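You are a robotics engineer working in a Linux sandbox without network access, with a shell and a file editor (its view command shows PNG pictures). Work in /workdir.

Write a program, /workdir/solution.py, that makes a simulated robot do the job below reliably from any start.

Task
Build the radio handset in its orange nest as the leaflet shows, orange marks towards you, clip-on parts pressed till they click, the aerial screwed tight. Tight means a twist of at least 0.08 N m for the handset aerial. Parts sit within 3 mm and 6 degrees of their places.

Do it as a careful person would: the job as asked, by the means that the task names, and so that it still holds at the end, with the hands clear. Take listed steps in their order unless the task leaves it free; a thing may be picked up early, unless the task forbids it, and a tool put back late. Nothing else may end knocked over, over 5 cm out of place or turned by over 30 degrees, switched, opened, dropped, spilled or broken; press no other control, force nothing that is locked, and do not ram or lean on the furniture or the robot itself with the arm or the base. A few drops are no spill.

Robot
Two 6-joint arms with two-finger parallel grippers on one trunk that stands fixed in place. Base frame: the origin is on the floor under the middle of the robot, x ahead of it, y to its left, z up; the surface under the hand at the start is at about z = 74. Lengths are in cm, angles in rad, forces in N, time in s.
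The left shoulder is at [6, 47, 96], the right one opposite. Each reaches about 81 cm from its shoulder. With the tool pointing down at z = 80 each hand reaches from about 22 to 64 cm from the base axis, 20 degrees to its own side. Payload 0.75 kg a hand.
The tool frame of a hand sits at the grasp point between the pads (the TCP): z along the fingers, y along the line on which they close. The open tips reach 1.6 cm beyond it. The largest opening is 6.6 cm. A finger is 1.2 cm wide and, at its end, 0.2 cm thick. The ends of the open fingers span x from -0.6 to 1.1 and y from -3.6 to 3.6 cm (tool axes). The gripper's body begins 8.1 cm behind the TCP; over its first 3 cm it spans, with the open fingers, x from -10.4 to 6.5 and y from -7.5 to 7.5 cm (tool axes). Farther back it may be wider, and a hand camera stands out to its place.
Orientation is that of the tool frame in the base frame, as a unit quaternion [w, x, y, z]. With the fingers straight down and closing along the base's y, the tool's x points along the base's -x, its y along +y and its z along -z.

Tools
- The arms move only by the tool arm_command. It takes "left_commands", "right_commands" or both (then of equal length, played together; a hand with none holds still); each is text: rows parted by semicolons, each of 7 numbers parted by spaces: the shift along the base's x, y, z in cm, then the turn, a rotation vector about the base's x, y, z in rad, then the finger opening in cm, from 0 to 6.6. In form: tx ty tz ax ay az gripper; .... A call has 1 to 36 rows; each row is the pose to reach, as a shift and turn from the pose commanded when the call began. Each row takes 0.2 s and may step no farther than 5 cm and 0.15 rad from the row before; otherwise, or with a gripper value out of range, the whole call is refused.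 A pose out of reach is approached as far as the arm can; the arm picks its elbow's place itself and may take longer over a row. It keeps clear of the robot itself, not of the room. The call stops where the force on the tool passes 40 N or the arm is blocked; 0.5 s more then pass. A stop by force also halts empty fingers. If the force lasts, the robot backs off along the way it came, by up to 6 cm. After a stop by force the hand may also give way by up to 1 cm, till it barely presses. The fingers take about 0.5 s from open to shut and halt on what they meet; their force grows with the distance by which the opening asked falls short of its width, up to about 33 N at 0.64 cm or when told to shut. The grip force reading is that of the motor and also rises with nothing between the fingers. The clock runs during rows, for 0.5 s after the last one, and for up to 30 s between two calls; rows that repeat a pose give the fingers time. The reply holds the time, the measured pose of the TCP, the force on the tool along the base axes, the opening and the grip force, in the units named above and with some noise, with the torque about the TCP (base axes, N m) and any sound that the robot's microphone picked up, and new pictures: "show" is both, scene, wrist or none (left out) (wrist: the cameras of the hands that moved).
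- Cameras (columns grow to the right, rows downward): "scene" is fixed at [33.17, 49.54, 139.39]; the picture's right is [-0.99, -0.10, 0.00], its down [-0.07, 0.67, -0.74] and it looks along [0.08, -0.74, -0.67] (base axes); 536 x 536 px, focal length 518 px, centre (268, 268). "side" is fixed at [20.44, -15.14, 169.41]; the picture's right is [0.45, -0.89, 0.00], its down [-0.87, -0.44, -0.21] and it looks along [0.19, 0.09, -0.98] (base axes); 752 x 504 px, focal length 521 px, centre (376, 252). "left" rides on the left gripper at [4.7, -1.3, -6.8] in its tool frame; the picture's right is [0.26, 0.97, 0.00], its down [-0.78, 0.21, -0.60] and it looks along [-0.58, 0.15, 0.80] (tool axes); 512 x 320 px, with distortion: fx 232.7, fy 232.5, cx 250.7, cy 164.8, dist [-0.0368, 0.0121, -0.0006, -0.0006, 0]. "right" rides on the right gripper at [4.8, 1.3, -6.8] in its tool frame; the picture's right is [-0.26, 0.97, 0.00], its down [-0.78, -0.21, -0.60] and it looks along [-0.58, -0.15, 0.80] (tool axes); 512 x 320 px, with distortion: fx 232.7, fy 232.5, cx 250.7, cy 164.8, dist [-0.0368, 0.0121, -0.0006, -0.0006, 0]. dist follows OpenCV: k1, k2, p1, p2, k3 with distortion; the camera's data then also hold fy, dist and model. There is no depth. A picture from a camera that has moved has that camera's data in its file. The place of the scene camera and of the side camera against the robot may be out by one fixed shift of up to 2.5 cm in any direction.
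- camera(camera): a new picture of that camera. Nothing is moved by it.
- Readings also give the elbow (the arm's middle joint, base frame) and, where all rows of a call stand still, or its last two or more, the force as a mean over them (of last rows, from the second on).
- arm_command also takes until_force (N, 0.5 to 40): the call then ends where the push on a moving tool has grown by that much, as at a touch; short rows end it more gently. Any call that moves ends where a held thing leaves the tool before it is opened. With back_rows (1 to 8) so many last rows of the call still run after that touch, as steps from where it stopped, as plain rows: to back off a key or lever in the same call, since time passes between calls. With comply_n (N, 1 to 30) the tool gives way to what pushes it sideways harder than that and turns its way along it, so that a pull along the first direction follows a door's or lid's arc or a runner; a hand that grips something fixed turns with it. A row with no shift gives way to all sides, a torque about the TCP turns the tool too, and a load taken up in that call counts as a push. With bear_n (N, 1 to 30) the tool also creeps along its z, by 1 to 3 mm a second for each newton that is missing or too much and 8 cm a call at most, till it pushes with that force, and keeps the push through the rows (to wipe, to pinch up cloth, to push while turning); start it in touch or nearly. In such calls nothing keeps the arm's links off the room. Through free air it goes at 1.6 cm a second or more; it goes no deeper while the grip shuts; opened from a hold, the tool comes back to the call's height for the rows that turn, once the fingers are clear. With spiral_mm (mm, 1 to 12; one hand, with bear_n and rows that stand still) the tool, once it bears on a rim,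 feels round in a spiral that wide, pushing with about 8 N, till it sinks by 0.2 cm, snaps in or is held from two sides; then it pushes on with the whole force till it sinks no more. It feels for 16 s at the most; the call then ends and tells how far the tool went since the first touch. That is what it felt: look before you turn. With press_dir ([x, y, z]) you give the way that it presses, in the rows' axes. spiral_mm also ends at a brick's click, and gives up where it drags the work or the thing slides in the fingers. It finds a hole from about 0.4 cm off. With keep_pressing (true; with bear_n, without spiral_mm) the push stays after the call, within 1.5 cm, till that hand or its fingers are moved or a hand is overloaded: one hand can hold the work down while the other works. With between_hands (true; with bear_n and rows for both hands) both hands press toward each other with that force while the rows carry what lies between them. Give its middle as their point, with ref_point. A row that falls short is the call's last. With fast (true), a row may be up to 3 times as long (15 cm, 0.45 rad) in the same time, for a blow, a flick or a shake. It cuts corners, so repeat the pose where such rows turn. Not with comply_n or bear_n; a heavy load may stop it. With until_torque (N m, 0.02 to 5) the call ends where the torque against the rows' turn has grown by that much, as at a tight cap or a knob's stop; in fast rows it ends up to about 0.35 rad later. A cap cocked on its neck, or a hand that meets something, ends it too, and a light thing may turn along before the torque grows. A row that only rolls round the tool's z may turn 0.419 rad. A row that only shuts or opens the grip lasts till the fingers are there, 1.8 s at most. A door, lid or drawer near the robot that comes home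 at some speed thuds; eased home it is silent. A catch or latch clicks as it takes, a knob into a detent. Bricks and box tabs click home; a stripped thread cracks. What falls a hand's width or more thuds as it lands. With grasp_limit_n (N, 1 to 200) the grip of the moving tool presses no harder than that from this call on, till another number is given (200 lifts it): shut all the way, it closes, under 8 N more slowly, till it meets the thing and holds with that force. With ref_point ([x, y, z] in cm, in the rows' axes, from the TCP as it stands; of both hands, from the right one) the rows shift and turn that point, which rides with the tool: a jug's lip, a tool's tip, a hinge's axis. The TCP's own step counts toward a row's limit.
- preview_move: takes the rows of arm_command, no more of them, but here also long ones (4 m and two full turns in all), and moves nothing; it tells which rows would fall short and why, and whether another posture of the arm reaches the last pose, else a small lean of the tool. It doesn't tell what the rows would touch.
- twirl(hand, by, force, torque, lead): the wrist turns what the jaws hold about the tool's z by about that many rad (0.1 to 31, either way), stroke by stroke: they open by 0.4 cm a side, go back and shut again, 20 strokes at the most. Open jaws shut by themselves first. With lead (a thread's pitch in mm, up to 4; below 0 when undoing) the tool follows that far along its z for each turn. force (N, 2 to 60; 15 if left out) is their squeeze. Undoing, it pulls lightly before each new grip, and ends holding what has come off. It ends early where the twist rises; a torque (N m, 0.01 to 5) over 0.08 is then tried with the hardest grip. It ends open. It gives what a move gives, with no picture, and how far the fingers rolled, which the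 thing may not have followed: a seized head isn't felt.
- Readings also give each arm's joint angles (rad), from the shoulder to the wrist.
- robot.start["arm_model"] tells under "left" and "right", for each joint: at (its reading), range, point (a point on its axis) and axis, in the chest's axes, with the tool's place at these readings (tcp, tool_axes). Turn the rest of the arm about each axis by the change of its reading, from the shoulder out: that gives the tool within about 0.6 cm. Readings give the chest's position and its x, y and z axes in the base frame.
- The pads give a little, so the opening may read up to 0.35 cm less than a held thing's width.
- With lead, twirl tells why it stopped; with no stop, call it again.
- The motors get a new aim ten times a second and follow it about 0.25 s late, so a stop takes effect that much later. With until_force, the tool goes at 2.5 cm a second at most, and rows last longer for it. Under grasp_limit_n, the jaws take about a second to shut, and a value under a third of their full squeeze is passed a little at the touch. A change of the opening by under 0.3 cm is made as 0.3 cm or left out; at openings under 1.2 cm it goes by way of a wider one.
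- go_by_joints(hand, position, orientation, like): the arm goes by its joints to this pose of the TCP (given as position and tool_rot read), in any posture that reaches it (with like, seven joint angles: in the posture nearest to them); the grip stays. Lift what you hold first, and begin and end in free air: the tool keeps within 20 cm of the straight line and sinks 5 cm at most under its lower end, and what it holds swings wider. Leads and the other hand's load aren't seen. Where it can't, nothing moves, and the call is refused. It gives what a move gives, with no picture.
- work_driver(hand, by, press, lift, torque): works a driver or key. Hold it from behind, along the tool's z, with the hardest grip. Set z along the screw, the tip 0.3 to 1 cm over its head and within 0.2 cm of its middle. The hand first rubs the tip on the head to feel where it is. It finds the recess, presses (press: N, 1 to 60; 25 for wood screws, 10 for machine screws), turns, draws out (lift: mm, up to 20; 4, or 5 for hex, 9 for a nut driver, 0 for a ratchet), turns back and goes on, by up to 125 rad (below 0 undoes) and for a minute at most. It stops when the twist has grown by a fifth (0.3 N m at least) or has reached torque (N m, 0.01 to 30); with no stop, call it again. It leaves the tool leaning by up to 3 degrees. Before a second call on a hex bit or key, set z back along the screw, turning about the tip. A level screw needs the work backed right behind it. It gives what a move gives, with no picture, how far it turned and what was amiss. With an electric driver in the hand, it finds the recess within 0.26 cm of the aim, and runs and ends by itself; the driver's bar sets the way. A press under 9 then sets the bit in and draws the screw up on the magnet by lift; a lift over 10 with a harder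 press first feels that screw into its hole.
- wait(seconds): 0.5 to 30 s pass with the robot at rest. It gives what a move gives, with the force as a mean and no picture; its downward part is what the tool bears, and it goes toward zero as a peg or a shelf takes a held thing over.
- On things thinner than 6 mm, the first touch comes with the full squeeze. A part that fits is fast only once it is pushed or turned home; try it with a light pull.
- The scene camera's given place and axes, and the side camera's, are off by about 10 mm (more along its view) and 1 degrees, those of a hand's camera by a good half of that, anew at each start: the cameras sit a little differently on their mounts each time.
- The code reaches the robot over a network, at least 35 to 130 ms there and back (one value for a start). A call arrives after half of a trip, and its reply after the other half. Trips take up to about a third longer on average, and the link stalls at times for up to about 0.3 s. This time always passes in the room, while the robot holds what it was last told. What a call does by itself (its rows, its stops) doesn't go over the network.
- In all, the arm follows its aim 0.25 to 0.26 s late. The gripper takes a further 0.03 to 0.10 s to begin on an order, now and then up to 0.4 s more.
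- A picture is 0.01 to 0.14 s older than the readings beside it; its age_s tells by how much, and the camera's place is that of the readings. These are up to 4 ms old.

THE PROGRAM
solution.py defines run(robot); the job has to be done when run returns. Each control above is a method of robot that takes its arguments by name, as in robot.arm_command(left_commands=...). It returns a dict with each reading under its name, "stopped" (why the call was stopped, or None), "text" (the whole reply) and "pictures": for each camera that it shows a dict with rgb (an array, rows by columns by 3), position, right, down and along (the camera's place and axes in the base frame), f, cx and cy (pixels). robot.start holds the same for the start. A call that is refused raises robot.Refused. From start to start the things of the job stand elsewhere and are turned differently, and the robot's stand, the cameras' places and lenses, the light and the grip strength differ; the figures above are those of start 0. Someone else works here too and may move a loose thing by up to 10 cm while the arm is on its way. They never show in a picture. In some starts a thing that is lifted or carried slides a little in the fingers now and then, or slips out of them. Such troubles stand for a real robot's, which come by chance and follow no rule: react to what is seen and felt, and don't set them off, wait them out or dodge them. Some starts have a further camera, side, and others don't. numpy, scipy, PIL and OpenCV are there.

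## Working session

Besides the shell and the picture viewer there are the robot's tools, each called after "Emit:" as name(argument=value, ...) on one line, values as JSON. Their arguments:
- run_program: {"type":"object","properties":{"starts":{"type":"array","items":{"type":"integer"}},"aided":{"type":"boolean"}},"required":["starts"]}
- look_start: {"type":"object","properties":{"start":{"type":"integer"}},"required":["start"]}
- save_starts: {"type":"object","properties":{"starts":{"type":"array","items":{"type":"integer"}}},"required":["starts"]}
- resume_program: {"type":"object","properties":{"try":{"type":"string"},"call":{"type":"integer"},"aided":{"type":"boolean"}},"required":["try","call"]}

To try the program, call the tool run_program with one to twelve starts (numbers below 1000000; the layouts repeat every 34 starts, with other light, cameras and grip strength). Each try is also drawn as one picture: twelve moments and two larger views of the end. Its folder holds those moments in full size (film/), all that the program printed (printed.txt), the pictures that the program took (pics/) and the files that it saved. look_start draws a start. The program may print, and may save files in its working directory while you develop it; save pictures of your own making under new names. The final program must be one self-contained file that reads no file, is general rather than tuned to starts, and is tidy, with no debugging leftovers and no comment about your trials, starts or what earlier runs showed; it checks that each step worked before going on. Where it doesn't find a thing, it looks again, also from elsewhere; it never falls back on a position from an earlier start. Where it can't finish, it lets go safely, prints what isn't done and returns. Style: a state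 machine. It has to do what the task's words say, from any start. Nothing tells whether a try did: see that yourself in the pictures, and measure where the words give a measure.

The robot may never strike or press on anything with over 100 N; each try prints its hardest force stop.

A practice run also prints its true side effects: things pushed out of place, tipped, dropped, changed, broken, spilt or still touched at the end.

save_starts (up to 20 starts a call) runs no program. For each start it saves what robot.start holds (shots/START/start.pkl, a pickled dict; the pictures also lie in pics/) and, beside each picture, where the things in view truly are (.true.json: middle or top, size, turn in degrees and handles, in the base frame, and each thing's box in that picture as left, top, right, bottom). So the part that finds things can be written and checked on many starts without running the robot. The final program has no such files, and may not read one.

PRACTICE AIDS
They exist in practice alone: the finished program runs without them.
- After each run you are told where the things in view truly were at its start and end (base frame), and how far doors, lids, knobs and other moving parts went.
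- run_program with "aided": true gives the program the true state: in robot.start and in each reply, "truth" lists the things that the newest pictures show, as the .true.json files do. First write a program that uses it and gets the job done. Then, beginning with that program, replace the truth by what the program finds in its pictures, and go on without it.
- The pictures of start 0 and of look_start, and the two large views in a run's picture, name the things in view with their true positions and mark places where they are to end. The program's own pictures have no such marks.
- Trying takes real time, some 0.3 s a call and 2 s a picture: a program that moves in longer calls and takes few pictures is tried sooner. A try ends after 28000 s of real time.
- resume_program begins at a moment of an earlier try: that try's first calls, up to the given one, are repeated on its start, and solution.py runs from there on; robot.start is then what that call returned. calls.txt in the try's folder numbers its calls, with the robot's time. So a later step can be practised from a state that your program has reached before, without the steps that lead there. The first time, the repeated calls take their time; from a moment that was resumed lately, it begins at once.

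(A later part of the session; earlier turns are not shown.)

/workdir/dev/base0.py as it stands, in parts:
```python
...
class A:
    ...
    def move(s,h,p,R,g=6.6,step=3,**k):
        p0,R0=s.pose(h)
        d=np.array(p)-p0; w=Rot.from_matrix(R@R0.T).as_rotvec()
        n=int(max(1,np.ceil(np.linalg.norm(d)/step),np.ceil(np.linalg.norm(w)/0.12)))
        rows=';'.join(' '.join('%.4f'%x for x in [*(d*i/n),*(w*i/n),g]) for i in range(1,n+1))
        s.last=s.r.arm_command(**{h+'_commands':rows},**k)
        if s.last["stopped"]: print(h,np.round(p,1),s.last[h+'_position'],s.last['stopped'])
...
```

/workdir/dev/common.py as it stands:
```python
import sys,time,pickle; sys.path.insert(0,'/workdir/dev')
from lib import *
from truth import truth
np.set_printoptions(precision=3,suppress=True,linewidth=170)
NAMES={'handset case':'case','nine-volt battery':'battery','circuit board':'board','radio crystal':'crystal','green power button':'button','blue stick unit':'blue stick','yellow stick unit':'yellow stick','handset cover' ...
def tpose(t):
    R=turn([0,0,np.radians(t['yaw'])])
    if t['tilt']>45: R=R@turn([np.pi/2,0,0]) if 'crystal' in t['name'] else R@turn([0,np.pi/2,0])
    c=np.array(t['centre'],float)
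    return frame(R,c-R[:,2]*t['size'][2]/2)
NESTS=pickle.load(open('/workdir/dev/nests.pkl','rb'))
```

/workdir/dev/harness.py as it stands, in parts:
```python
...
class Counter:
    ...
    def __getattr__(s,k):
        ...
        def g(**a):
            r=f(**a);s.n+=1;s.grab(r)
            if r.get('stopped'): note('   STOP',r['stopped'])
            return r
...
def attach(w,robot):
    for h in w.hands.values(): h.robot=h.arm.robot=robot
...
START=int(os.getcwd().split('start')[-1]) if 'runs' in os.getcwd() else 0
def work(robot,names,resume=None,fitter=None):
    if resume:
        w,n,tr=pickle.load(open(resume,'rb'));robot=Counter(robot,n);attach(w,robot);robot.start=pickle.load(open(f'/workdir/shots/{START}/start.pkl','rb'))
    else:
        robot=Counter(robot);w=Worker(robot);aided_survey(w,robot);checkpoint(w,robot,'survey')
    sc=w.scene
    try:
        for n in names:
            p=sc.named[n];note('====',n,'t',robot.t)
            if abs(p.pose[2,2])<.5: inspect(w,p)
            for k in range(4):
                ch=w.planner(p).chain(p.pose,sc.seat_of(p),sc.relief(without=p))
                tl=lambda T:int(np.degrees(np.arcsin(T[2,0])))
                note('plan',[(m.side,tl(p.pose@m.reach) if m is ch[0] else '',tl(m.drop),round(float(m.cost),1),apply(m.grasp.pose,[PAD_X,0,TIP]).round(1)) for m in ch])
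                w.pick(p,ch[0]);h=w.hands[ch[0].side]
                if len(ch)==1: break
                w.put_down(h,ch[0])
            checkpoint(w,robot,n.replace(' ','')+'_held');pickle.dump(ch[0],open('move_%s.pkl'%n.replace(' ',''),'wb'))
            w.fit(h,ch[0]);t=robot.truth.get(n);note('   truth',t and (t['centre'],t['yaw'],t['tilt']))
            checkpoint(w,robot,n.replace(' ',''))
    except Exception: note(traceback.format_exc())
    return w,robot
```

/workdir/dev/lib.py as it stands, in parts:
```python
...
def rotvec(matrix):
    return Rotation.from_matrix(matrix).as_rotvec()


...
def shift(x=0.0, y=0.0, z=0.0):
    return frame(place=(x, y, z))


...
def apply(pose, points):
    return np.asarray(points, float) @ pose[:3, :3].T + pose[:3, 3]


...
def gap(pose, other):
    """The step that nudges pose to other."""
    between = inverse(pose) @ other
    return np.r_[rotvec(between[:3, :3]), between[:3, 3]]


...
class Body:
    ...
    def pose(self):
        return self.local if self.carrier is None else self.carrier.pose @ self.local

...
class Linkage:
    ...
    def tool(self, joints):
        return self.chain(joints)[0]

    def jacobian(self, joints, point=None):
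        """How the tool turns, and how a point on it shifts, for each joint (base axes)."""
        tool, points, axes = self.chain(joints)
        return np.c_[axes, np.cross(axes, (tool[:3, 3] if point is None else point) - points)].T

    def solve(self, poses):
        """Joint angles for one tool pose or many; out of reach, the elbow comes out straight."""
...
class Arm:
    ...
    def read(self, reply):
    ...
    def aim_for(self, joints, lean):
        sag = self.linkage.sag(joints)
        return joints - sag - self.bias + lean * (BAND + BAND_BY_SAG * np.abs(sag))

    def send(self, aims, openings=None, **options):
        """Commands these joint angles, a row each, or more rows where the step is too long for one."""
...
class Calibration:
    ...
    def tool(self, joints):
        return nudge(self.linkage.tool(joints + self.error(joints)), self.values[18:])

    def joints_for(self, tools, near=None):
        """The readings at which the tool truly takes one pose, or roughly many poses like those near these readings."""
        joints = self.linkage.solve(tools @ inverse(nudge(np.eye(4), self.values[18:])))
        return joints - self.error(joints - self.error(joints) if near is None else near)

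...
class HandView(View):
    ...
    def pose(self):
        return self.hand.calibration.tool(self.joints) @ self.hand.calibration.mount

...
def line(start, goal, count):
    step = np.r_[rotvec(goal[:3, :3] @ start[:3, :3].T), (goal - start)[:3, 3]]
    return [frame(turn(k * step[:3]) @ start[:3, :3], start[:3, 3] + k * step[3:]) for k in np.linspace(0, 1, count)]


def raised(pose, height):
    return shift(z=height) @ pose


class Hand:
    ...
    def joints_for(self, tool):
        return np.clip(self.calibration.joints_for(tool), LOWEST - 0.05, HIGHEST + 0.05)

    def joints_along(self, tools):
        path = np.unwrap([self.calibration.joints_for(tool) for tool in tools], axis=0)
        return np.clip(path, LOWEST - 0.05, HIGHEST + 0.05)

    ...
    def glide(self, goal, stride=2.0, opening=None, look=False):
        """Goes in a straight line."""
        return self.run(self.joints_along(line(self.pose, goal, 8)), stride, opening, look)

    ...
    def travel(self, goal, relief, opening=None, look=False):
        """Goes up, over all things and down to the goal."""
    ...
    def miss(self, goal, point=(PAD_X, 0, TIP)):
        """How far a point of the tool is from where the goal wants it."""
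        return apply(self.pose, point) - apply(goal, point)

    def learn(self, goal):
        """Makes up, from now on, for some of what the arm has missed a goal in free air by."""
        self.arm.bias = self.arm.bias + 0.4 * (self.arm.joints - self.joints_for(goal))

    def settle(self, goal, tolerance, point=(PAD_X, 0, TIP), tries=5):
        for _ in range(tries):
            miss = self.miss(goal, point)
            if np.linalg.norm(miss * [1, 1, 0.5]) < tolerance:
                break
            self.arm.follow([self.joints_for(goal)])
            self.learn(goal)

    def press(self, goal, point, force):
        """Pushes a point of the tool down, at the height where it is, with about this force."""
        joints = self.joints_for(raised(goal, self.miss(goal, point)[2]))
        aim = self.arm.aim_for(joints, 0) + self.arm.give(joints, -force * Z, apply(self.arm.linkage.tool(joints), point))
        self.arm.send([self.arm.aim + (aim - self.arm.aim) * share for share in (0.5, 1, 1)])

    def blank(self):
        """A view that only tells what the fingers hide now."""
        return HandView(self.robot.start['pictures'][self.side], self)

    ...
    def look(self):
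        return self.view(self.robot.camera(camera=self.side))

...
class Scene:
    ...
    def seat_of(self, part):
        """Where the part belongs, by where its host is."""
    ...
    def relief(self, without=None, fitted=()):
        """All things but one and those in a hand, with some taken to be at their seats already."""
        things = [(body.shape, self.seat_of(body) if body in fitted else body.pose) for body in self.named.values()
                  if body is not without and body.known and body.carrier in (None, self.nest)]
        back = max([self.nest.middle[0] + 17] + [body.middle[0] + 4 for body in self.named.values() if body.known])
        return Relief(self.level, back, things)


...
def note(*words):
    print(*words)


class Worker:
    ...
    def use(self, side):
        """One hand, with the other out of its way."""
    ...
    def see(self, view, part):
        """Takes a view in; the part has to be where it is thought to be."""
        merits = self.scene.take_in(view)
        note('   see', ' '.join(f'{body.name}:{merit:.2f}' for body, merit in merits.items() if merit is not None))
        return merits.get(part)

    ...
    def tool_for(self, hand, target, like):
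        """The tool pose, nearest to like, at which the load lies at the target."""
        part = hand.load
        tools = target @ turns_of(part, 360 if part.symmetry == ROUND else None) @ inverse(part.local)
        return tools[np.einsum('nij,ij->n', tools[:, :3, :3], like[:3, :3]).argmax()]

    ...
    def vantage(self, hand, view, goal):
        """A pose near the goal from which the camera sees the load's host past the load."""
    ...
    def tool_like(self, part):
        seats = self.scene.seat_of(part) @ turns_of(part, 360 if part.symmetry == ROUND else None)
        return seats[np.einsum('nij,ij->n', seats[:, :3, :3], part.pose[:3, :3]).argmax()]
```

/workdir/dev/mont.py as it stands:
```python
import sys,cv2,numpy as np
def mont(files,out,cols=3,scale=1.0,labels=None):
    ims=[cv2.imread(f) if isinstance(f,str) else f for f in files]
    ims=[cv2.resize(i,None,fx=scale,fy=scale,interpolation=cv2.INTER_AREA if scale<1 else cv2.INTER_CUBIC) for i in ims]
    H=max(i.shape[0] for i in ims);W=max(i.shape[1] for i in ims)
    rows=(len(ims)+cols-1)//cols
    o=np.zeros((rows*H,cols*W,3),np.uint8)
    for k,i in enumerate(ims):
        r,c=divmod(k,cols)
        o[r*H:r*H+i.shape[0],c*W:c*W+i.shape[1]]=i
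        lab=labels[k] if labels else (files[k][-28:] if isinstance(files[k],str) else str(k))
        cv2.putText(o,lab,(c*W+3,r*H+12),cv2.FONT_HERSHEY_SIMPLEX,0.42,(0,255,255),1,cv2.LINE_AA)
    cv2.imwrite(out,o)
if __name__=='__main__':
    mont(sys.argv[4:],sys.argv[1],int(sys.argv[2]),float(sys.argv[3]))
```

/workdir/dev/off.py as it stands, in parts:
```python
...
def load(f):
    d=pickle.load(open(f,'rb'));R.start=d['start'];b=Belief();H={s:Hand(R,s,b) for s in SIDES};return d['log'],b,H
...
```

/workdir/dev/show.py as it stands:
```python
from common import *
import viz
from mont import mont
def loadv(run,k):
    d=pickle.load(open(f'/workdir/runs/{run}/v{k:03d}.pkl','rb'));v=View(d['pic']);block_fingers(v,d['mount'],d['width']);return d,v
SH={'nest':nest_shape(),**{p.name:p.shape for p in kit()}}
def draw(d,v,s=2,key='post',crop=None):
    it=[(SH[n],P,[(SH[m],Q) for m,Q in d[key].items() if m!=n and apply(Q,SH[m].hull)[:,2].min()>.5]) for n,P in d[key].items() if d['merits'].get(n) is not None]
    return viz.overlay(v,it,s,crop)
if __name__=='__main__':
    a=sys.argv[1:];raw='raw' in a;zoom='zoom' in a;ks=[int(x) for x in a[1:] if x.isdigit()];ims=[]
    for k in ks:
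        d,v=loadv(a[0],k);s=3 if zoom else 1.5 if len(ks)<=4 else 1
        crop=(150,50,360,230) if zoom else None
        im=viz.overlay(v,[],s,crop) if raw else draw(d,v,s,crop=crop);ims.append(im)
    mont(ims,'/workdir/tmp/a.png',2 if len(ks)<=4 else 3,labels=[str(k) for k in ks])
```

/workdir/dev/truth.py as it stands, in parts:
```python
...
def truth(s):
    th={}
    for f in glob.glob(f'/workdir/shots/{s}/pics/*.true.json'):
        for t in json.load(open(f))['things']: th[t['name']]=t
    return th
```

```bash
cd /workdir; cat runs/017_start21/notes.txt
```

```text
nest True
nest 0.8069390717651832
nest 0.7526172307501826
nest 0.7389294448603937
nest 0.8029077294841815
nest 0.75725549971375
CHECKPOINT survey call 12 t 52.5
==== case t 52.5
plan [('right', 7, 7, 0.7, array([-0. ,  0. ,  0.4]))]
   [v001]
   see case:0.70 nest:0.83 cover:0.77
   moved [ 0.    0.   -0.   -0.2  -0.6  -0.03]
   miss [-0.11 -0.02 -0.17]
   width 5.72 of 5.8 miss [-0.11 -0.05 -0.2 ]
CHECKPOINT case_held call 16 t 63.5
   vantage [-0.   3.   1.5]
   [v002]
   see case:0.60 nest:0.84 battery:0.76 crystal:0.39
   in hand [-0.    0.    0.    0.04  0.   -0.03]
   [v003]
   see nest:0.67 case:0.61 battery:0.73 crystal:0.39
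   in hand [-0. -0. -0. -0. -0.  0.] goal moved [ 0.   -0.02 -0.02]
   hover miss [ 0.02 -0.02  0.65]
   down miss [0.1  0.09 0.28] [ -7.6 -10.    5.3] []
   press 8 [-0.03 -0.09  0.  ] [4.4 4.2 2.7] [] allow a turn about the tool's z of: [0.698, -5.411]
chest position: [0.01, 0.0, 96.01]
chest axes: [[1.0, 0.0, 0.0], [0.0, 1.0, 0.0], [0.0, 0.0, 1.0]]
   press 14 [-0.03 -0.09 -0.01] [-3.8 -5.3 12.6] [] 
   press 20 [-0.02 -0.09 -0.02] [-0.9 -1.8 20.3] [] 
   press 26 [-0.02 -0.09 -0.02] [ 1.   1.  27.5] [] 
   press 32 [-0.01 -0.11 -0.03] [-1.8 -1.9 32. ] [] 
   [v004]
   see nest:0.69 case:0.61 crystal:0.33
   [v005]
   see nest:0.64 case:0.59 battery:0.91 crystal:0.40
   seated off [-0.    0.01 -0.    0.06 -0.04  0.04]
   truth ([41.7, -3.0, 75.4], -90.0, 0)
CHECKPOINT case call 32 t 87.8
==== battery t 87.8
plan [('right', 14, 14, 1.2, array([0.9, 0. , 0.7]))]
   [v006]
   see nest:0.80 aerial:0.77 case:0.51 battery:0.94 yellow stick:0.57
   moved [ 0.   -0.    0.    0.07 -0.02  0.02]
   miss [-0.04  0.04  0.05]
   width 2.48 of 2.6 miss [-0.06 -0.02  0.03]
CHECKPOINT battery_held call 36 t 101.8
   vantage [0.  0.  1.4]
   [v007]
   see nest:0.99 case:0.57 battery:0.75 crystal:0.39
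   in hand [ 0.01  0.04  0.   -0.08 -0.01 -0.03]
   [v008]
   see nest:0.99 case:0.61 battery:0.73 crystal:0.32
   in hand [ 0.    0.01  0.   -0.01  0.    0.  ] goal moved [-0.   -0.02 -0.03]
   hover miss [0.09 0.07 0.76]
   down miss [0.07 0.06 0.14] [1.5 2.  4.1] []
   press 8 [0.05 0.01 0.09] [5.  3.4 4.9] [] a turn about the tool's z of: [0.873, -5.061]
chest position: [0.0, 0.0, 96.01]
chest axes: [[1.0, 0.0, 0.0001], [0.0, 1.0, 0.0], [-0.0001, 0.0, 1.0]]
   press 14 [ 0.06 -0.03  0.07] [-2.2 -2.3 12.4] [] 
   press 20 [ 0.06 -0.04  0.06] [-2.3 -1.3 18.5] [] 
   press 26 [ 0.05 -0.06  0.04] [ 1.2  2.4 26. ] [] 
   press 32 [ 0.05 -0.08 -0.  ] [ 3.   3.5 30.7] [] 
   [v009]
   see nest:0.99 case:0.60 battery:0.76 crystal:0.40
   [v010]
   see nest:0.79 case:0.54 battery:0.80 crystal:0.40
   seated off [ 0.01 -0.02  0.01  0.03  0.01  0.11]
   truth ([41.7, -3.1, 75.8], -90.0, 0)
CHECKPOINT battery call 53 t 129.3
==== board t 129.3
plan [('left', 15, 15, 1.1, array([0.1, 0. , 0.7]))]
   [v011]
   see board:0.79 cover:0.94 button:0.80
   moved [ 0.   -0.    0.01 -0.37 -0.06 -0.11]
   miss [ 0.07 -0.05  0.06]
   width 4.48 of 4.6 miss [ 0.2  -0.04  0.08]
CHECKPOINT board_held call 58 t 148.6
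   vantage [4.  0.  1.6]
   [v012]
   see nest:0.96 board:0.70 case:0.66 cover:0.54 battery:0.85
   in hand [ 0.   -0.01  0.   -0.05 -0.    0.01]
   [v013]
   see nest:0.75 board:0.69 case:0.57 cover:0.55
   in hand [-0. -0. -0.  0. -0.  0.] goal moved [-0.  0.  0.]
   hover miss [0.03 0.05 0.73]
   down miss [ 0.22 -0.06  0.42] [-3.9  5.   6.7] []
   press 8 [ 0.21 -0.05  0.42] [-2.1  2.   7.1] [] a turn about the tool's z of: [5.411, -0.524]
chest position: [0.0, 0.0, 96.01]
chest axes: [[1.0, 0.0, 0.0001], [0.0, 1.0, 0.0], [-0.0001, 0.0, 1.0]]
   press 14 [ 0.18 -0.03  0.4 ] [-1.9  2.3 12.2] [] 
   press 20 [ 0.18 -0.02  0.38] [-3.5  4.6 18.9] [] 
   press 26 [ 0.19 -0.03  0.38] [ 6.6 -8.6 25.4] [] 
   press 32 [ 0.18 -0.01  0.34] [ 6.3 -8.6 30.5] [] 
   [v014]
   see nest:0.74 board:0.65 case:0.73 cover:0.65
   [v015]
   see nest:0.65 board:0.61 case:0.58 cover:0.72
   seated off [ 0.02 -0.01 -0.   -0.03  0.06  0.33]
   truth ([41.7, -3.0, 76.7], -90.0, 0)
CHECKPOINT board call 76 t 178.5
==== crystal t 178.5
   [v016]
inspect [(0.47, array([ 0.85, -0.52,  0.  ])), (0.47, array([-0.85,  0.52, -0.  ])), (0.47, array([-0.53, -0.85,  0.  ])), (0.47, array([ 0.53,  0.85, -0.  ]))]
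plan [('left', 15, 14, 2.2, array([0. , 0. , 0.7])), ('left', '', 44, 7.5, array([ 0. , -0.1,  0.8]))]
   [v017]
   see nest:0.53 case:0.15 board:0.69 cover:0.75 blue stick:0.91 crystal:0.38
   moved [ 0.    0.   -0.    0.01 -0.04 -0.01]
Traceback (most recent call last):
  File "/workdir/dev/harness.py", line 72, in work
    w.pick(p,ch[0]);h=w.hands[ch[0].side]
    ~~~~~~^^^^^^^^^
  File "/workdir/dev/lib.py", line 1562, in pick
    raise Setback(f'the {part.name} is not where it was')
lib.Setback: the crystal is not where it was
```

```bash
cd /workdir/dev; export OPENBLAS_NUM_THREADS=1; python3 show.py 017_start21 12 14 15 17; ls ../runs/017_start21 ../runs/017_start21/film; tail -30 ../runs/017_start21/calls.txt
```

```text
../runs/017_start21:
calls.txt
ck_battery.pkl
ck_battery_held.pkl
ck_board.pkl
ck_board_held.pkl
ck_case.pkl
ck_case_held.pkl
ck_survey.pkl
film
film.png
move_battery.pkl
move_board.pkl
move_case.pkl
notes.txt
pics
printed.txt
solution.py
v001.pkl
v002.pkl
v003.pkl
v004.pkl
v005.pkl
v006.pkl
v007.pkl
v008.pkl
v009.pkl
v010.pkl
v011.pkl
v012.pkl
v013.pkl
v014.pkl
v015.pkl
v016.pkl
v017.pkl

../runs/017_start21/film:
00_0s.png
01_20s.png
02_36s.png
03_58s.png
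04_69s.png
05_80s.png
06_97s.png
07_116s.png
08_129s.png
09_157s.png
10_176s.png
11_198s.png
50 124.3 s camera
51 126.0 s arm_command
52 127.8 s arm_command
53 129.3 s arm_command
54 137.7 s arm_command
55 143.3 s arm_command
56 145.9 s arm_command
57 147.1 s arm_command
58 148.6 s arm_command
59 157.0 s arm_command
60 158.0 s arm_command
61 161.4 s arm_command
62 163.0 s arm_command
63 163.9 s arm_command
64 164.7 s arm_command
65 165.5 s arm_command
66 166.4 s arm_command
67 168.0 s arm_command
68 169.2 s arm_command
69 170.4 s arm_command
70 171.6 s arm_command
71 172.8 s arm_command
72 174.0 s arm_command
73 174.2 s camera
74 175.8 s arm_command
75 177.1 s arm_command
76 178.5 s arm_command
77 183.3 s arm_command
78 197.0 s arm_command
79 198.2 s arm_command
```

View /workdir/tmp/a.png

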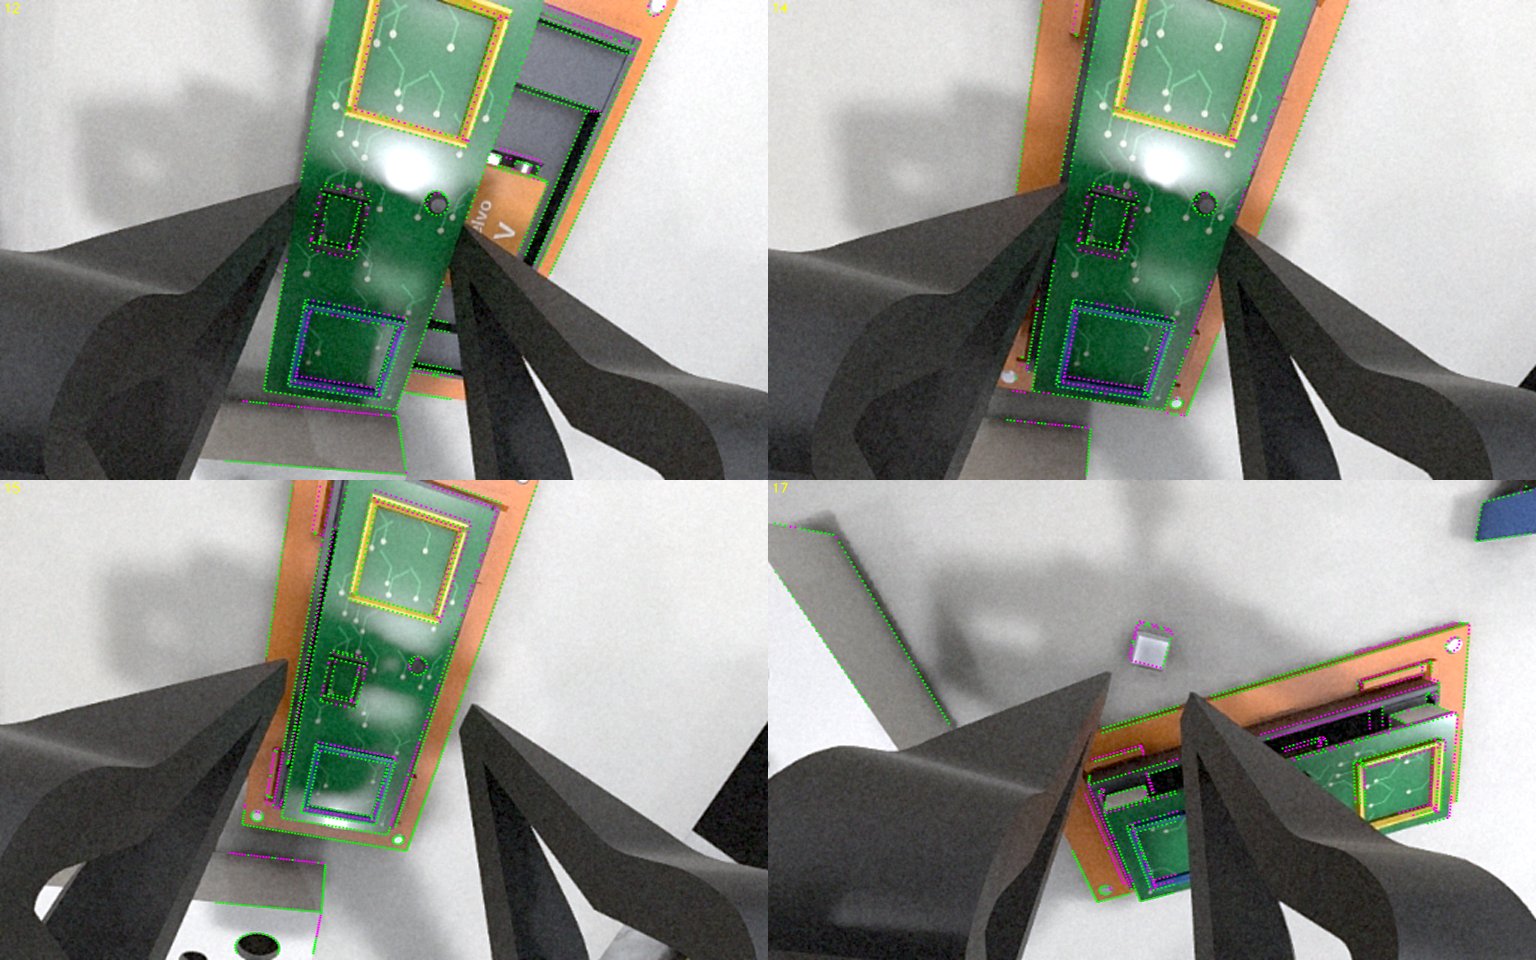

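View /workdir/runs/017_start21/film.png

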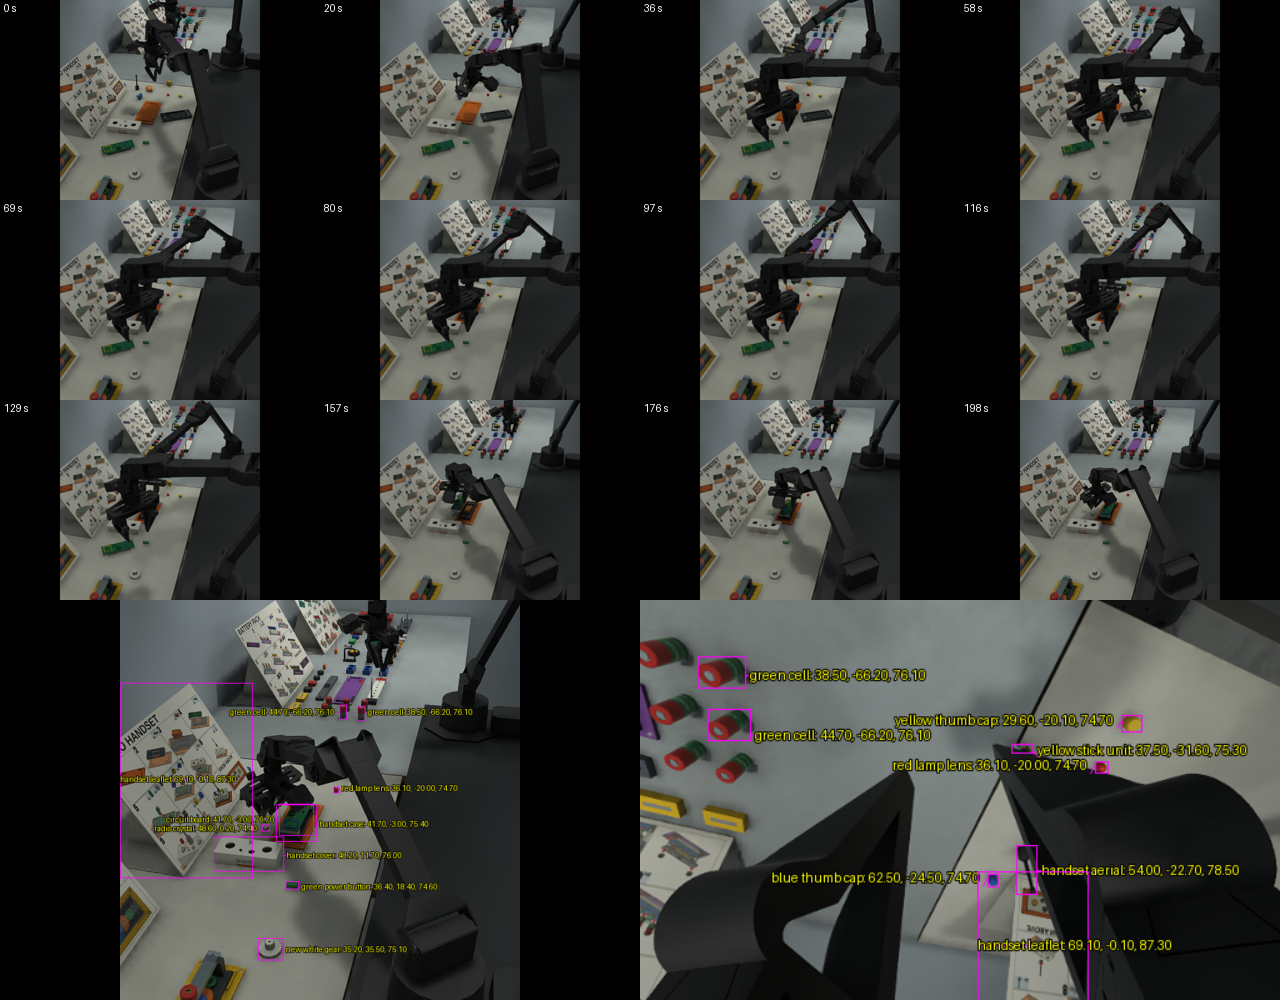

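```bash
cd /workdir; python3 - <<'E'
s=open('dev/harness.py').read()
s=s.replace("""            if r.get('stopped'): note""","""            with open('replies.txt','a') as f_: print('#',s.n,k,{x:y for x,y in a.items() if 'commands' not in x},[x for x in r if not x.startswith(('left','right','chest'))],'\\n'+'\\n'.join(l for l in r['text'].split('\\n') if not l.startswith(('left_','right_','chest','truth'))),file=f_)
            if r.get('stopped'): note""")
s=s.replace("def work(robot,names,resume=None,fitter=None):","""def load(robot,ck):
    w,n,tr=pickle.load(open(ck,'rb'));robot=Counter(robot,n);attach(w,robot);robot.start=pickle.load(open(f'/workdir/shots/{START}/start.pkl','rb'));return w,robot
def work(robot,names,resume=None,fitter=None):""")
open('dev/harness.py','w').write(s)
E
cat > solution.py <<'E'
import sys; sys.path.insert(0,'/workdir/dev')
from harness import *
def run(robot):
    R='/workdir/runs/017_start21/';w,robot=load(robot,R+'ck_board_held.pkl');move=pickle.load(open(R+'move_board.pkl','rb'))
    hand=w.hands[move.side];part=hand.load;sc=w.scene
    seated=lambda: w.tool_for(hand,sc.seat_of(part),move.drop);foot=lambda: part.local[:3,3]
    spot=w.vantage(hand,hand.blank(),raised(seated(),part.entry+1.0));w.see(hand.travel(spot,sc.relief(),look=True),part)
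    above=raised(seated(),part.entry+.25);top=raised(above,max(0,hand.pose[2,3]-above[2,3]))
    w.see(hand.run(hand.joints_along(line(hand.pose,top,5)+line(top,above,5)),1.2,look=True),part);hand.learn(above)
    goal=seated();hand.settle(raised(goal,part.entry+.25),.04,foot());note('hover',hand.miss(goal,foot()).round(2))
    o=hand.arm.opening
    r=robot.arm_command(**{hand.side+'_commands':';'.join([f'0 0 0 0 0 0 {o}']*3)},bear_n=25,spiral_mm=3,press_dir=[0,0,-1]);hand.arm.read(r)
    note(r['text']);note(list(r));note('after',hand.miss(goal,foot()).round(2),hand.arm.force)
    w.see(hand.look(),part);note('seen',gap(w.tool_like(part),part.pose).round(2),robot.truth['board'])
    note(robot.camera(camera='left')['text'])
E
```

```text
(no output)
```

Emit:
resume_program(try="017_start21", call=58, aided=true)

```text
start 21: the program ran to its end; ended at 186 s after 11 calls; force stops 0; side effects: handset board is still touched; picture: runs/018_start21/film.png
truly, at the start (base frame, cm): handset case middle [28.1, -2.7, 74.8], turned 28.0 degrees; nine-volt battery middle [47.3, -23.2, 74.8], turned 122.0 degrees; circuit board middle [46.3, 24.1, 74.8], turned 34.0 degrees; radio crystal middle [48.6, 0.2, 74.4], turned 150.0 degrees; green power button middle [36.4, 18.4, 74.6], turned -3.0 degrees; blue stick unit middle [50.3, -14.1, 75.3], turned -8.0 degrees; yellow stick unit middle [37.5, -31.6, 75.3], turned -149.0 degrees; handset cover middle [48.2, 11.7, 76.0], turned -177.0 degrees; handset aerial middle [54.0, -22.7, 78.5], turned -89.0 degrees; red lamp lens middle [36.1, -20.0, 74.7], turned 121.0 degrees; blue thumb cap middle [62.5, -24.5, 74.7], turned 137.0 degrees; yellow thumb cap middle [29.6, -20.1, 74.7], turned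 112.0 degrees; handset leaflet middle [69.1, -0.1, 87.3], turned -90.0 degrees; new white gear middle [35.2, 35.5, 75.1], turned -90.0 degrees
truly, at the end (base frame, cm): handset case middle [41.7, -3.1, 75.4], turned -90.0 degrees; nine-volt battery middle [41.7, -3.1, 75.8], turned -90.0 degrees; circuit board middle [42.1, -3.7, 77.0], turned -90.0 degrees; radio crystal middle [48.6, 0.2, 74.4], turned 150.0 degrees; green power button middle [36.4, 18.4, 74.6], turned -3.0 degrees; blue stick unit middle [50.3, -14.1, 75.3], turned -8.0 degrees; yellow stick unit middle [37.5, -31.6, 75.3], turned -149.0 degrees; handset cover middle [48.2, 11.7, 76.0], turned -177.0 degrees; handset aerial middle [54.0, -22.7, 78.5], turned -89.0 degrees; red lamp lens middle [36.1, -20.0, 74.7], turned 121.0 degrees; blue thumb cap middle [62.5, -24.5, 74.7], turned 137.0 degrees; yellow thumb cap middle [29.6, -20.1, 74.7], turned 112.0 degrees; handset leaflet middle [69.1, -0.1, 87.3], turned -90.0 degrees; green cell middle [38.5, -66.2, 76.1], turned -50.0 degrees; green cell middle [44.7, -66.2, 76.1], turned 30.0 degrees; new white gear middle [35.2, 35.5, 75.1], turned -90.0 degrees
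```

```bash
cd /workdir; d=$(ls -d runs/018*); cut -c1-900 $d/notes.txt
```

```text
   [v001]
   see nest:0.97 board:0.69 case:0.63 cover:0.53 battery:0.85
   [v002]
   see nest:0.76 board:0.68 case:0.58 cover:0.45
hover [-0.08  0.09  0.56]
t: 185.4
left_position: [41.83, -3.52, 78.4]
left_tool_rot: [0.101, 0.7, -0.696, 0.122]
left_wrist_force: [-8.5, 9.0, 11.4]
left_mean force: [0.21, 0.0, 9.48]
left_ft_torque: [-0.02, 0.07, 0.05]
left_width: 4.48
left_gripper_force: 31.7
left_joint angles: [0.899, 0.99, 0.0, 0.927, 0.209, 0.965, 2.375]
left_elbow: [23.61, 24.81, 107.5]
right_position: [29.56, -43.23, 101.05]
right_tool_rot: [-0.008, -0.297, 0.955, 0.004]
right_wrist_force: [0.7, 0.7, 0.0]
right_mean force: [1.75, 0.79, 0.13]
right_ft_torque: [-0.04, 0.02, -0.08]
right_width: 3.28
right_gripper_force: 0.1
right_joint angles: [0.154, -0.374, 0.0, 2.114, 0.005, 1.417, -0.452]
right_elbow: [0.69, -47.8, 126.09]
left joints allow a turn about the tool's z of: [5.411, -0.698]
the left tool went since the first touch: [0.04, 0.0, -0.13]
chest position: [-0.01, 0.0, 96.01]
chest axes: [[1.0, 0.0, 0.0002], [0.0, 1.0, 0.0], [-0.0002, 0.0, 1.0]]
['stopped', 'text', 't', 'left_position', 'left_tool_rot', 'left_wrist_force', 'left_mean force', 'left_ft_torque', 'left_width', 'left_gripper_force', 'left_joint angles', 'left_elbow', 'right_position', 'right_tool_rot', 'right_wrist_force', 'right_mean force', 'right_ft_torque', 'right_width', 'right_gripper_force', 'right_joint angles', 'right_elbow', "left joints allow a turn about the tool's z of", 'the left tool went since the first touch', 'chest position', 'chest axes', 'truth', 'pictures']
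after [ 0.47 -0.69  0.33] [0.21 0.   9.48]
   [v003]
   see nest:0.66 board:0.40 case:0.66 cover:0.55
seen [ 0.03 -0.05  0.    0.71  0.41  0.36] {'name': 'circuit board', 'centre': [42.1, -3.7, 77.0], 'size': [12.8, 4.6, 1.6], 'yaw': -90.0, 'tilt': 0, 'foot_top_z': [76.2, 77.8]}
taken
```

```bash
cd /workdir
cat > solution.py <<'E'
import sys; sys.path.insert(0,'/workdir/dev')
from harness import *
def fine(hand,goal,point,idx=(3,4,5)):
    a=hand.arm;J=a.linkage.jacobian(a.joints,apply(a.linkage.tool(a.joints),point))[[3,4,2]][:,idx]
    e=np.r_[-hand.miss(goal,point)[:2],rotvec(goal[:3,:3]@hand.pose[:3,:3].T)[2]]
    d=np.zeros(6);d[list(idx)]=np.linalg.solve(J,e);d[np.abs(d)<[1,1,1,.0008,.0008,.002]]=0
    q=a.joints+d;a.lean=np.sign(d);q0=a.joints;a.send([a.aim_for(q,a.lean)])
    note('   fine',(1e3*d).round(1),'err',(1e3*(a.joints-q)).round(1),'miss',hand.miss(goal,point).round(3))
    a.bias=a.bias+.5*(a.joints-q)*(d!=0)
def run(robot):
    R='/workdir/runs/017_start21/';w,robot=load(robot,R+'ck_board_held.pkl');move=pickle.load(open(R+'move_board.pkl','rb'))
    hand=w.hands[move.side];part=hand.load;sc=w.scene;a=hand.arm
    seated=lambda: w.tool_for(hand,sc.seat_of(part),move.drop);foot=lambda: part.local[:3,3]
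    spot=w.vantage(hand,hand.blank(),raised(seated(),part.entry+1.0));w.see(hand.travel(spot,sc.relief(),look=True),part)
    above=raised(seated(),part.entry+.25);top=raised(above,max(0,hand.pose[2,3]-above[2,3]))
    w.see(hand.run(hand.joints_along(line(hand.pose,top,5)+line(top,above,5)),1.2,look=True),part);hand.learn(above)
    for off in ((.14,0),(-.14,0),(0,.14),(0,-.14),(.08,0),(-.08,0),(0,0),(0,0)):
        goal=shift(*off)@seated();note('== off',off)
        q=hand.joints_for(goal);J=a.linkage.jacobian(q,apply(a.linkage.tool(q),foot()))[3:,1];slant=J/J[2]
        hov=shift(*(.22*slant))@raised(goal,.33)
        hand.settle(hov,.08,foot(),2);note('hover',hand.miss(hov,foot()).round(3))
        for k in range(4):
            hov=shift(*((hand.miss(goal,foot())[2]-.33)*slant))@raised(goal,.33)
            if np.linalg.norm(hand.miss(hov,foot())[:2])<.02: break
            fine(hand,hov,foot())
        d=np.zeros(6);d[1]=(.33-.12-hand.miss(goal,foot())[2])/J[2];q=a.joints+d;a.lean=np.sign(d);a.send([a.aim_for(q,a.lean)])
        note('   touch',(1e3*d).round(1),'err',(1e3*(a.joints-q)).round(1),hand.miss(seated(),foot()).round(3))
        for F in (12,28):
            hand.press(hand.pose,foot(),F);note('   press',F,hand.miss(seated(),foot()).round(3),a.force)
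        w.see(hand.look(),part);note('   seen',gap(w.tool_like(part),part.pose).round(3),hand.miss(seated(),foot()).round(3),robot.truth['board']['centre'],robot.truth['case']['centre'])
        if hand.miss(seated(),foot())[2]<.15: break
        hand.glide(raised(seated(),.7),.5)
E
```

```text
(no output)
```

Emit:
resume_program(try="017_start21", call=58, aided=true)

```text
start 21: the program ran to its end; ended at 237 s after 86 calls; force stops 0; side effects: handset board is still touched; picture: runs/019_start21/film.png
truly, at the start (base frame, cm): handset case middle [28.1, -2.7, 74.8], turned 28.0 degrees; nine-volt battery middle [47.3, -23.2, 74.8], turned 122.0 degrees; circuit board middle [46.3, 24.1, 74.8], turned 34.0 degrees; radio crystal middle [48.6, 0.2, 74.4], turned 150.0 degrees; green power button middle [36.4, 18.4, 74.6], turned -3.0 degrees; blue stick unit middle [50.3, -14.1, 75.3], turned -8.0 degrees; yellow stick unit middle [37.5, -31.6, 75.3], turned -149.0 degrees; handset cover middle [48.2, 11.7, 76.0], turned -177.0 degrees; handset aerial middle [54.0, -22.7, 78.5], turned -89.0 degrees; red lamp lens middle [36.1, -20.0, 74.7], turned 121.0 degrees; blue thumb cap middle [62.5, -24.5, 74.7], turned 137.0 degrees; yellow thumb cap middle [29.6, -20.1, 74.7], turned 112.0 degrees; handset leaflet middle [69.1, -0.1, 87.3], turned -90.0 degrees; new white gear middle [35.2, 35.5, 75.1], turned -90.0 degrees
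truly, at the end (base frame, cm): handset case middle [41.7, -3.0, 75.4], turned -90.0 degrees; nine-volt battery middle [41.7, -3.1, 75.8], turned -90.0 degrees; circuit board middle [41.7, -3.0, 76.6], turned -90.0 degrees; radio crystal middle [48.6, 0.2, 74.4], turned 150.0 degrees; green power button middle [36.4, 18.4, 74.6], turned -3.0 degrees; blue stick unit middle [50.3, -14.1, 75.3], turned -8.0 degrees; yellow stick unit middle [37.5, -31.6, 75.3], turned -149.0 degrees; handset cover middle [48.2, 11.7, 76.0], turned -177.0 degrees; handset aerial middle [54.0, -22.7, 78.5], turned -89.0 degrees; red lamp lens middle [36.1, -20.0, 74.7], turned 121.0 degrees; blue thumb cap middle [62.5, -24.5, 74.7], turned 137.0 degrees; yellow thumb cap middle [29.6, -20.1, 74.7], turned 112.0 degrees; handset leaflet middle [69.1, -0.1, 87.3], turned -90.0 degrees; green cell middle [38.5, -66.2, 76.1], turned -50.0 degrees; green cell middle [44.7, -66.2, 76.1], turned 30.0 degrees; new white gear middle [35.2, 35.5, 75.1], turned -90.0 degrees
```

```bash
cd /workdir; d=$(ls -d runs/019*); cut -c1-200 $d/notes.txt | grep -v '\[v0'; grep -v '^#\|^t:\|joints allow' $d/replies.txt | sort | uniq -c
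```

```text
   see nest:0.78 board:0.69 case:0.65 cover:0.59 battery:0.84
   see nest:0.76 board:0.66 case:0.63 cover:0.64
== off (0.14, 0)
hover [-0.079  0.006  0.078]
   fine [ 0.   0.   0.  -2.7 -3.8  0. ] err [-0.6  0.  -1.5  1.5  5.2  0. ] miss [-0.043  0.048  0.039]
   fine [ 0.   0.   0.   0.  -3.5  0. ] err [ 0.3  0.3 -1.5  0.1 -2.   0. ] miss [ 0.041 -0.072  0.05 ]
   fine [ 0.  0.  0. -1.  3.  0.] err [-0.1 -0.1  0.1  1.  -6.9  0. ] miss [ 0.097 -0.116  0.02 ]
   fine [0.  0.  0.  0.  6.6 0. ] err [ 0.1 -0.6  0.3 -0.   2.   0. ] miss [-0.041  0.022 -0.01 ]
   touch [0.  8.4 0.  0.  0.  0. ] err [-0.8 -6.   4.   2.8 -7.7 -2. ] [ 0.19  -0.078  0.489]
   press 12 [ 0.164 -0.077  0.44 ] [ 2.7 -4.  11.7]
   press 28 [ 0.145 -0.073  0.399] [-9.9 10.8 27. ]
   see nest:0.73 board:0.66 case:0.60 cover:0.55
   seen [-0.004  0.002 -0.001  0.063  0.13   0.416] [ 0.131 -0.063  0.416] [41.8, -3.1, 77.0] [41.7, -3.0, 75.4]
== off (-0.14, 0)
hover [ 0.096  0.124 -0.064]
   fine [ 0.   0.   0.   8.1  0.  -2.4] err [ 0.7 -0.1  0.3 -1.5 -3.2  2.4] miss [ 0.025 -0.047  0.033]
   fine [0.  0.  0.  0.  1.9 0. ] err [ 0.1 -0.1 -0.2  0.  -2.   0. ] miss [ 0.019 -0.05   0.01 ]
   fine [ 0.   0.   0.  -1.1  2.1  0. ] err [-0.  -0.2  0.   1.1 -2.   0. ] miss [ 0.017 -0.047  0.01 ]
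   fine [ 0.   0.   0.  -1.1  2.   0. ] err [ 0.  -0.4  0.6  1.  -3.2  0. ] miss [ 0.027 -0.056  0.01 ]
   touch [0.  5.5 0.  0.  0.  0. ] err [-0.1 -4.7 -0.5 -0.  -2.4  0. ] [-0.027 -0.143  0.528]
   press 12 [-0.028 -0.117  0.418] [ 3.8 -4.1 10.6]
   press 28 [-0.037 -0.118  0.388] [ 5.5 -6.5 25.7]
   see nest:0.75 board:0.68 case:0.63 cover:0.73
   seen [-0.004 -0.004  0.002  0.123 -0.018  0.418] [-0.018 -0.123  0.418] [41.6, -3.2, 77.0] [41.6, -2.9, 75.4]
== off (0, 0.14)
hover [-0.023 -0.11  -0.053]
   fine [ 0.   0.   0.  -5.1  3.9  2.4] err [ 0.5  0.   0.  -0.8 -3.9 -2.4] miss [ 0.046 -0.065 -0.022]
   fine [0.  0.  0.  0.  4.  3.4] err [-0.   0.  -0.2  0.  -2.2  2.6] miss [ 0.027 -0.048 -0.   ]
   fine [ 0.   0.   0.   0.   2.5 -2.6] err [ 0.  -0.7  1.4  2.   5.3 -3.4] miss [-0.141  0.071 -0.029]
   fine [ 0.   0.   0.  -2.9 -6.3  3.4] err [-0.4 -0.2  0.5 -0.3  5.8  2.6] miss [-0.07   0.119 -0.011]
   touch [0.  3.6 0.  0.  0.  0. ] err [ 0.2 -2.8 -1.  -0.   0.6  0. ] [-0.057  0.22   0.414]
   press 12 [-0.049  0.202  0.395] [  9.3 -10.8  11. ]
   press 28 [-0.058  0.192  0.375] [ 4.8 -5.4 25.7]
   see nest:0.76 board:0.69 case:0.64 cover:0.72
   seen [ 0.002  0.003  0.002 -0.196 -0.04   0.373] [-0.041  0.196  0.373] [41.6, -2.9, 76.9] [41.6, -2.9, 75.4]
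== off (0, -0.14)
hover [ 0.033  0.054 -0.016]
   fine [0.  0.  0.  3.2 0.  0. ] err [ 0.3  0.1 -3.  -1.6  1.8  0. ] miss [ 0.026 -0.025  0.09 ]
   touch [0.  6.7 0.  0.  0.  0. ] err [ 0.1 -4.  -0.3  0.  -4.6  0. ] [ 0.101 -0.261  0.485]
   press 12 [ 0.077 -0.271  0.434] [ 8.  -9.7 11.3]
   press 28 [ 0.067 -0.291  0.404] [ 1.  -0.5 26.4]
   see nest:0.75 board:0.69 case:0.51 cover:0.68
   seen [ 0.004 -0.003  0.     0.273  0.068  0.412] [ 0.069 -0.273  0.412] [41.7, -3.3, 77.0] [41.6, -2.9, 75.4]
== off (0.08, 0)
hover [ 0.024 -0.108  0.063]
   fine [ 0.   0.   0.  -2.9  3.5  0. ] err [ 0.   0.3 -0.9  0.9  2.3  0. ] miss [-0.035  0.009 -0.021]
   fine [ 0.   0.   0.  -1.  -1.1  0. ] err [ 0.2  0.  -0.2 -0.9 -1.2  0. ] miss [ 0.027 -0.017  0.009]
   fine [0.  0.  0.  0.  1.3 0. ] err [-0.  -0.2  0.2 -0.  -2.   0. ] miss [ 0.036 -0.026  0.01 ]
   fine [0.  0.  0.  0.  1.8 0. ] err [-0.  -0.2  0.   0.  -1.7  0. ] miss [ 0.034 -0.023  0.01 ]
   touch [0.  6.7 0.  0.  0.  0. ] err [ 0.4 -3.7 -0.7  0.2 -2.2  0. ] [ 0.161 -0.116  0.471]
   press 12 [ 0.164 -0.123  0.451] [-6.5  7.1 10.8]
   press 28 [ 0.165 -0.133  0.411] [ 4.8 -6.7 26.8]
   see nest:0.73 board:0.61 case:0.55 cover:0.65
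   seen [ 0.002  0.002 -0.001  0.14   0.164  0.41 ] [ 0.164 -0.14   0.41 ] [41.8, -3.2, 77.0] [41.6, -2.9, 75.4]
== off (-0.08, 0)
hover [ 0.063  0.068 -0.019]
   fine [0.  0.  0.  4.9 0.  0. ] err [ 0.3  0.1  0.4 -0.8 -4.7  0. ] miss [ 0.058 -0.06   0.012]
   fine [0.  0.  0.  0.  3.7 0. ] err [ 0.   0.   0.   0.  -3.7  0. ] miss [ 0.056 -0.057  0.   ]
   fine [0.  0.  0.  0.  3.7 0. ] err [ 0.2 -0.5  0.8  0.1  2.4  0. ] miss [-0.055  0.043 -0.02 ]
   fine [ 0.   0.   0.   0.  -2.9  0. ] err [-0.1  0.3 -2.2 -0.   6.6  0. ] miss [-0.065  0.05   0.04 ]
   touch [0.  5.7 0.  0.  0.  0. ] err [ 0.  -3.3 -1.1 -0.1 -1.3  0. ] [-0.095 -0.009  0.453]
   press 12 [-0.05  -0.054  0.423] [ 2.3 -2.6 12. ]
   press 28 [-0.081 -0.063  0.373] [-4.1  5.5 27. ]
   see nest:0.75 board:0.68 case:0.54 cover:0.58
   seen [-0.004  0.001  0.     0.068 -0.082  0.391] [-0.082 -0.068  0.391] [41.6, -3.1, 77.0] [41.6, -2.9, 75.4]
== off (0, 0)
hover [ 0.115 -0.13   0.099]
   fine [0.  0.  0.  0.  6.5 3.2] err [-0.3 -0.2  4.6 -0.1 -8.8 -1.2] miss [ 0.062 -0.021 -0.13 ]
   fine [0.  0.  0.  1.4 4.5 0. ] err [-0.1 -0.2  1.4  7.6 -1.   0. ] miss [-0.113 -0.081 -0.017]
   fine [ 0.   0.   0.  -7.3  0.   0. ] err [ 0.5  0.1  2.3  3.4 -5.7  0. ] miss [-0.038 -0.084 -0.071]
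   fine [ 0.   0.   0.  -4.7  2.8  0. ] err [ 0.9 -0.1 -0.1  1.4 -2.9  2. ] miss [-0.019 -0.098 -0.001]
   touch [0.  3.6 0.  0.  0.  0. ] err [ 0.1 -3.7  0.3  0.  -0.7  0. ] [ 0.003 -0.135  0.43 ]
   press 12 [-0.008 -0.134  0.41 ] [-0.4  0.7 11.2]
   press 28 [-0.024 -0.158  0.331] [ 13.7 -18.2  27.8]
   see nest:0.71 board:0.67 case:0.65 cover:0.63
   seen [ 0.003 -0.003  0.002  0.15  -0.02   0.347] [-0.019 -0.15   0.347] [41.6, -3.2, 77.0] [41.6, -2.9, 75.4]
== off (0, 0)
hover [ 0.022  0.068 -0.203]
   fine [ 0.   0.   0.   3.   1.4 -2. ] err [ 0.2 -4.   8.   0.  -4.1 -5. ] miss [-0.053  0.063  0.001]
   fine [ 0.   0.   0.   0.  -3.8  3.7] err [-0.4 -0.1 -0.1 -0.1  5.7 -1.7] miss [-0.056  0.106 -0.   ]
   fine [ 0.   0.   0.   1.7 -5.4  0. ] err [-0.2  0.2 -0.5  0.2  4.8  1. ] miss [-0.058  0.072  0.011]
   fine [ 0.   0.   0.   0.  -4.4  0. ] err [-0.2  0.5 -0.6 -2.  -1.4  0. ] miss [0.074 0.009 0.009]
   touch [0.  2.6 0.  0.  0.  0. ] err [-0.1 -2.5  0.9 -0.1 -3.2  0. ] [ 0.113 -0.022  0.348]
   press 12 [0.062 0.078 0.087] [ 6.6 -7.8 11.8]
   press 28 [ 0.069  0.049 -0.033] [ 4.3 -4.5 28. ]
   see nest:0.76 board:0.59 case:0.63 cover:0.64
   seen [ 0.003  0.003 -0.002 -0.053  0.024 -0.032] [ 0.023  0.053 -0.032] [41.7, -3.0, 76.6] [41.7, -3.0, 75.4]
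      1 heard: snap
      8 taken
```

```bash
cd /workdir
cat > solution.py <<'E'
import sys; sys.path.insert(0,'/workdir/dev')
from harness import *
def run(robot):
    R='/workdir/runs/017_start21/';w,robot=load(robot,R+'ck_board_held.pkl');move=pickle.load(open(R+'move_board.pkl','rb'))
    hand=w.hands[move.side];part=hand.load;sc=w.scene;a=hand.arm
    hand.travel(raised(w.tool_for(hand,sc.seat_of(part),move.drop),2),sc.relief())
    A0=a.aim.copy();q0=a.joints.copy();P0=hand.pose
    def rep(tag): note(tag,'aim',(1e3*(a.aim-A0)).round(1),'q',(1e3*(a.joints-q0)).round(1),'tip',(10*(hand.pose-P0)[:3,3]).round(2),a.reply['t'])
    for k in range(8): a.send([a.aim]);rep('same1')
    for k in range(5): a.send([a.aim]*4);rep('same4')
    for k in range(3): a.read(robot.wait(seconds=.5));rep('wait ')
    for k in [*range(1,9),*range(7,-5,-1)]: a.send([A0+[0,0,0,0,.002*k,0]]);rep('ramp ')
    def gb(aim):
        pose=a.linkage.tool(aim);a.read(robot.go_by_joints(hand=a.side,position=pose[:3,3].tolist(),orientation=np.roll(Rotation.from_matrix(pose[:3,:3]).as_quat(),1).tolist(),like=np.insert(aim,2,0).tolist()));a.aim=aim
    for k in [0,0,0,0,*range(1,9),*range(7,-5,-1)]: gb(A0+[0,0,0,0,.002*k,0]);rep('gbj  ')
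E
```

```text
(no output)
```

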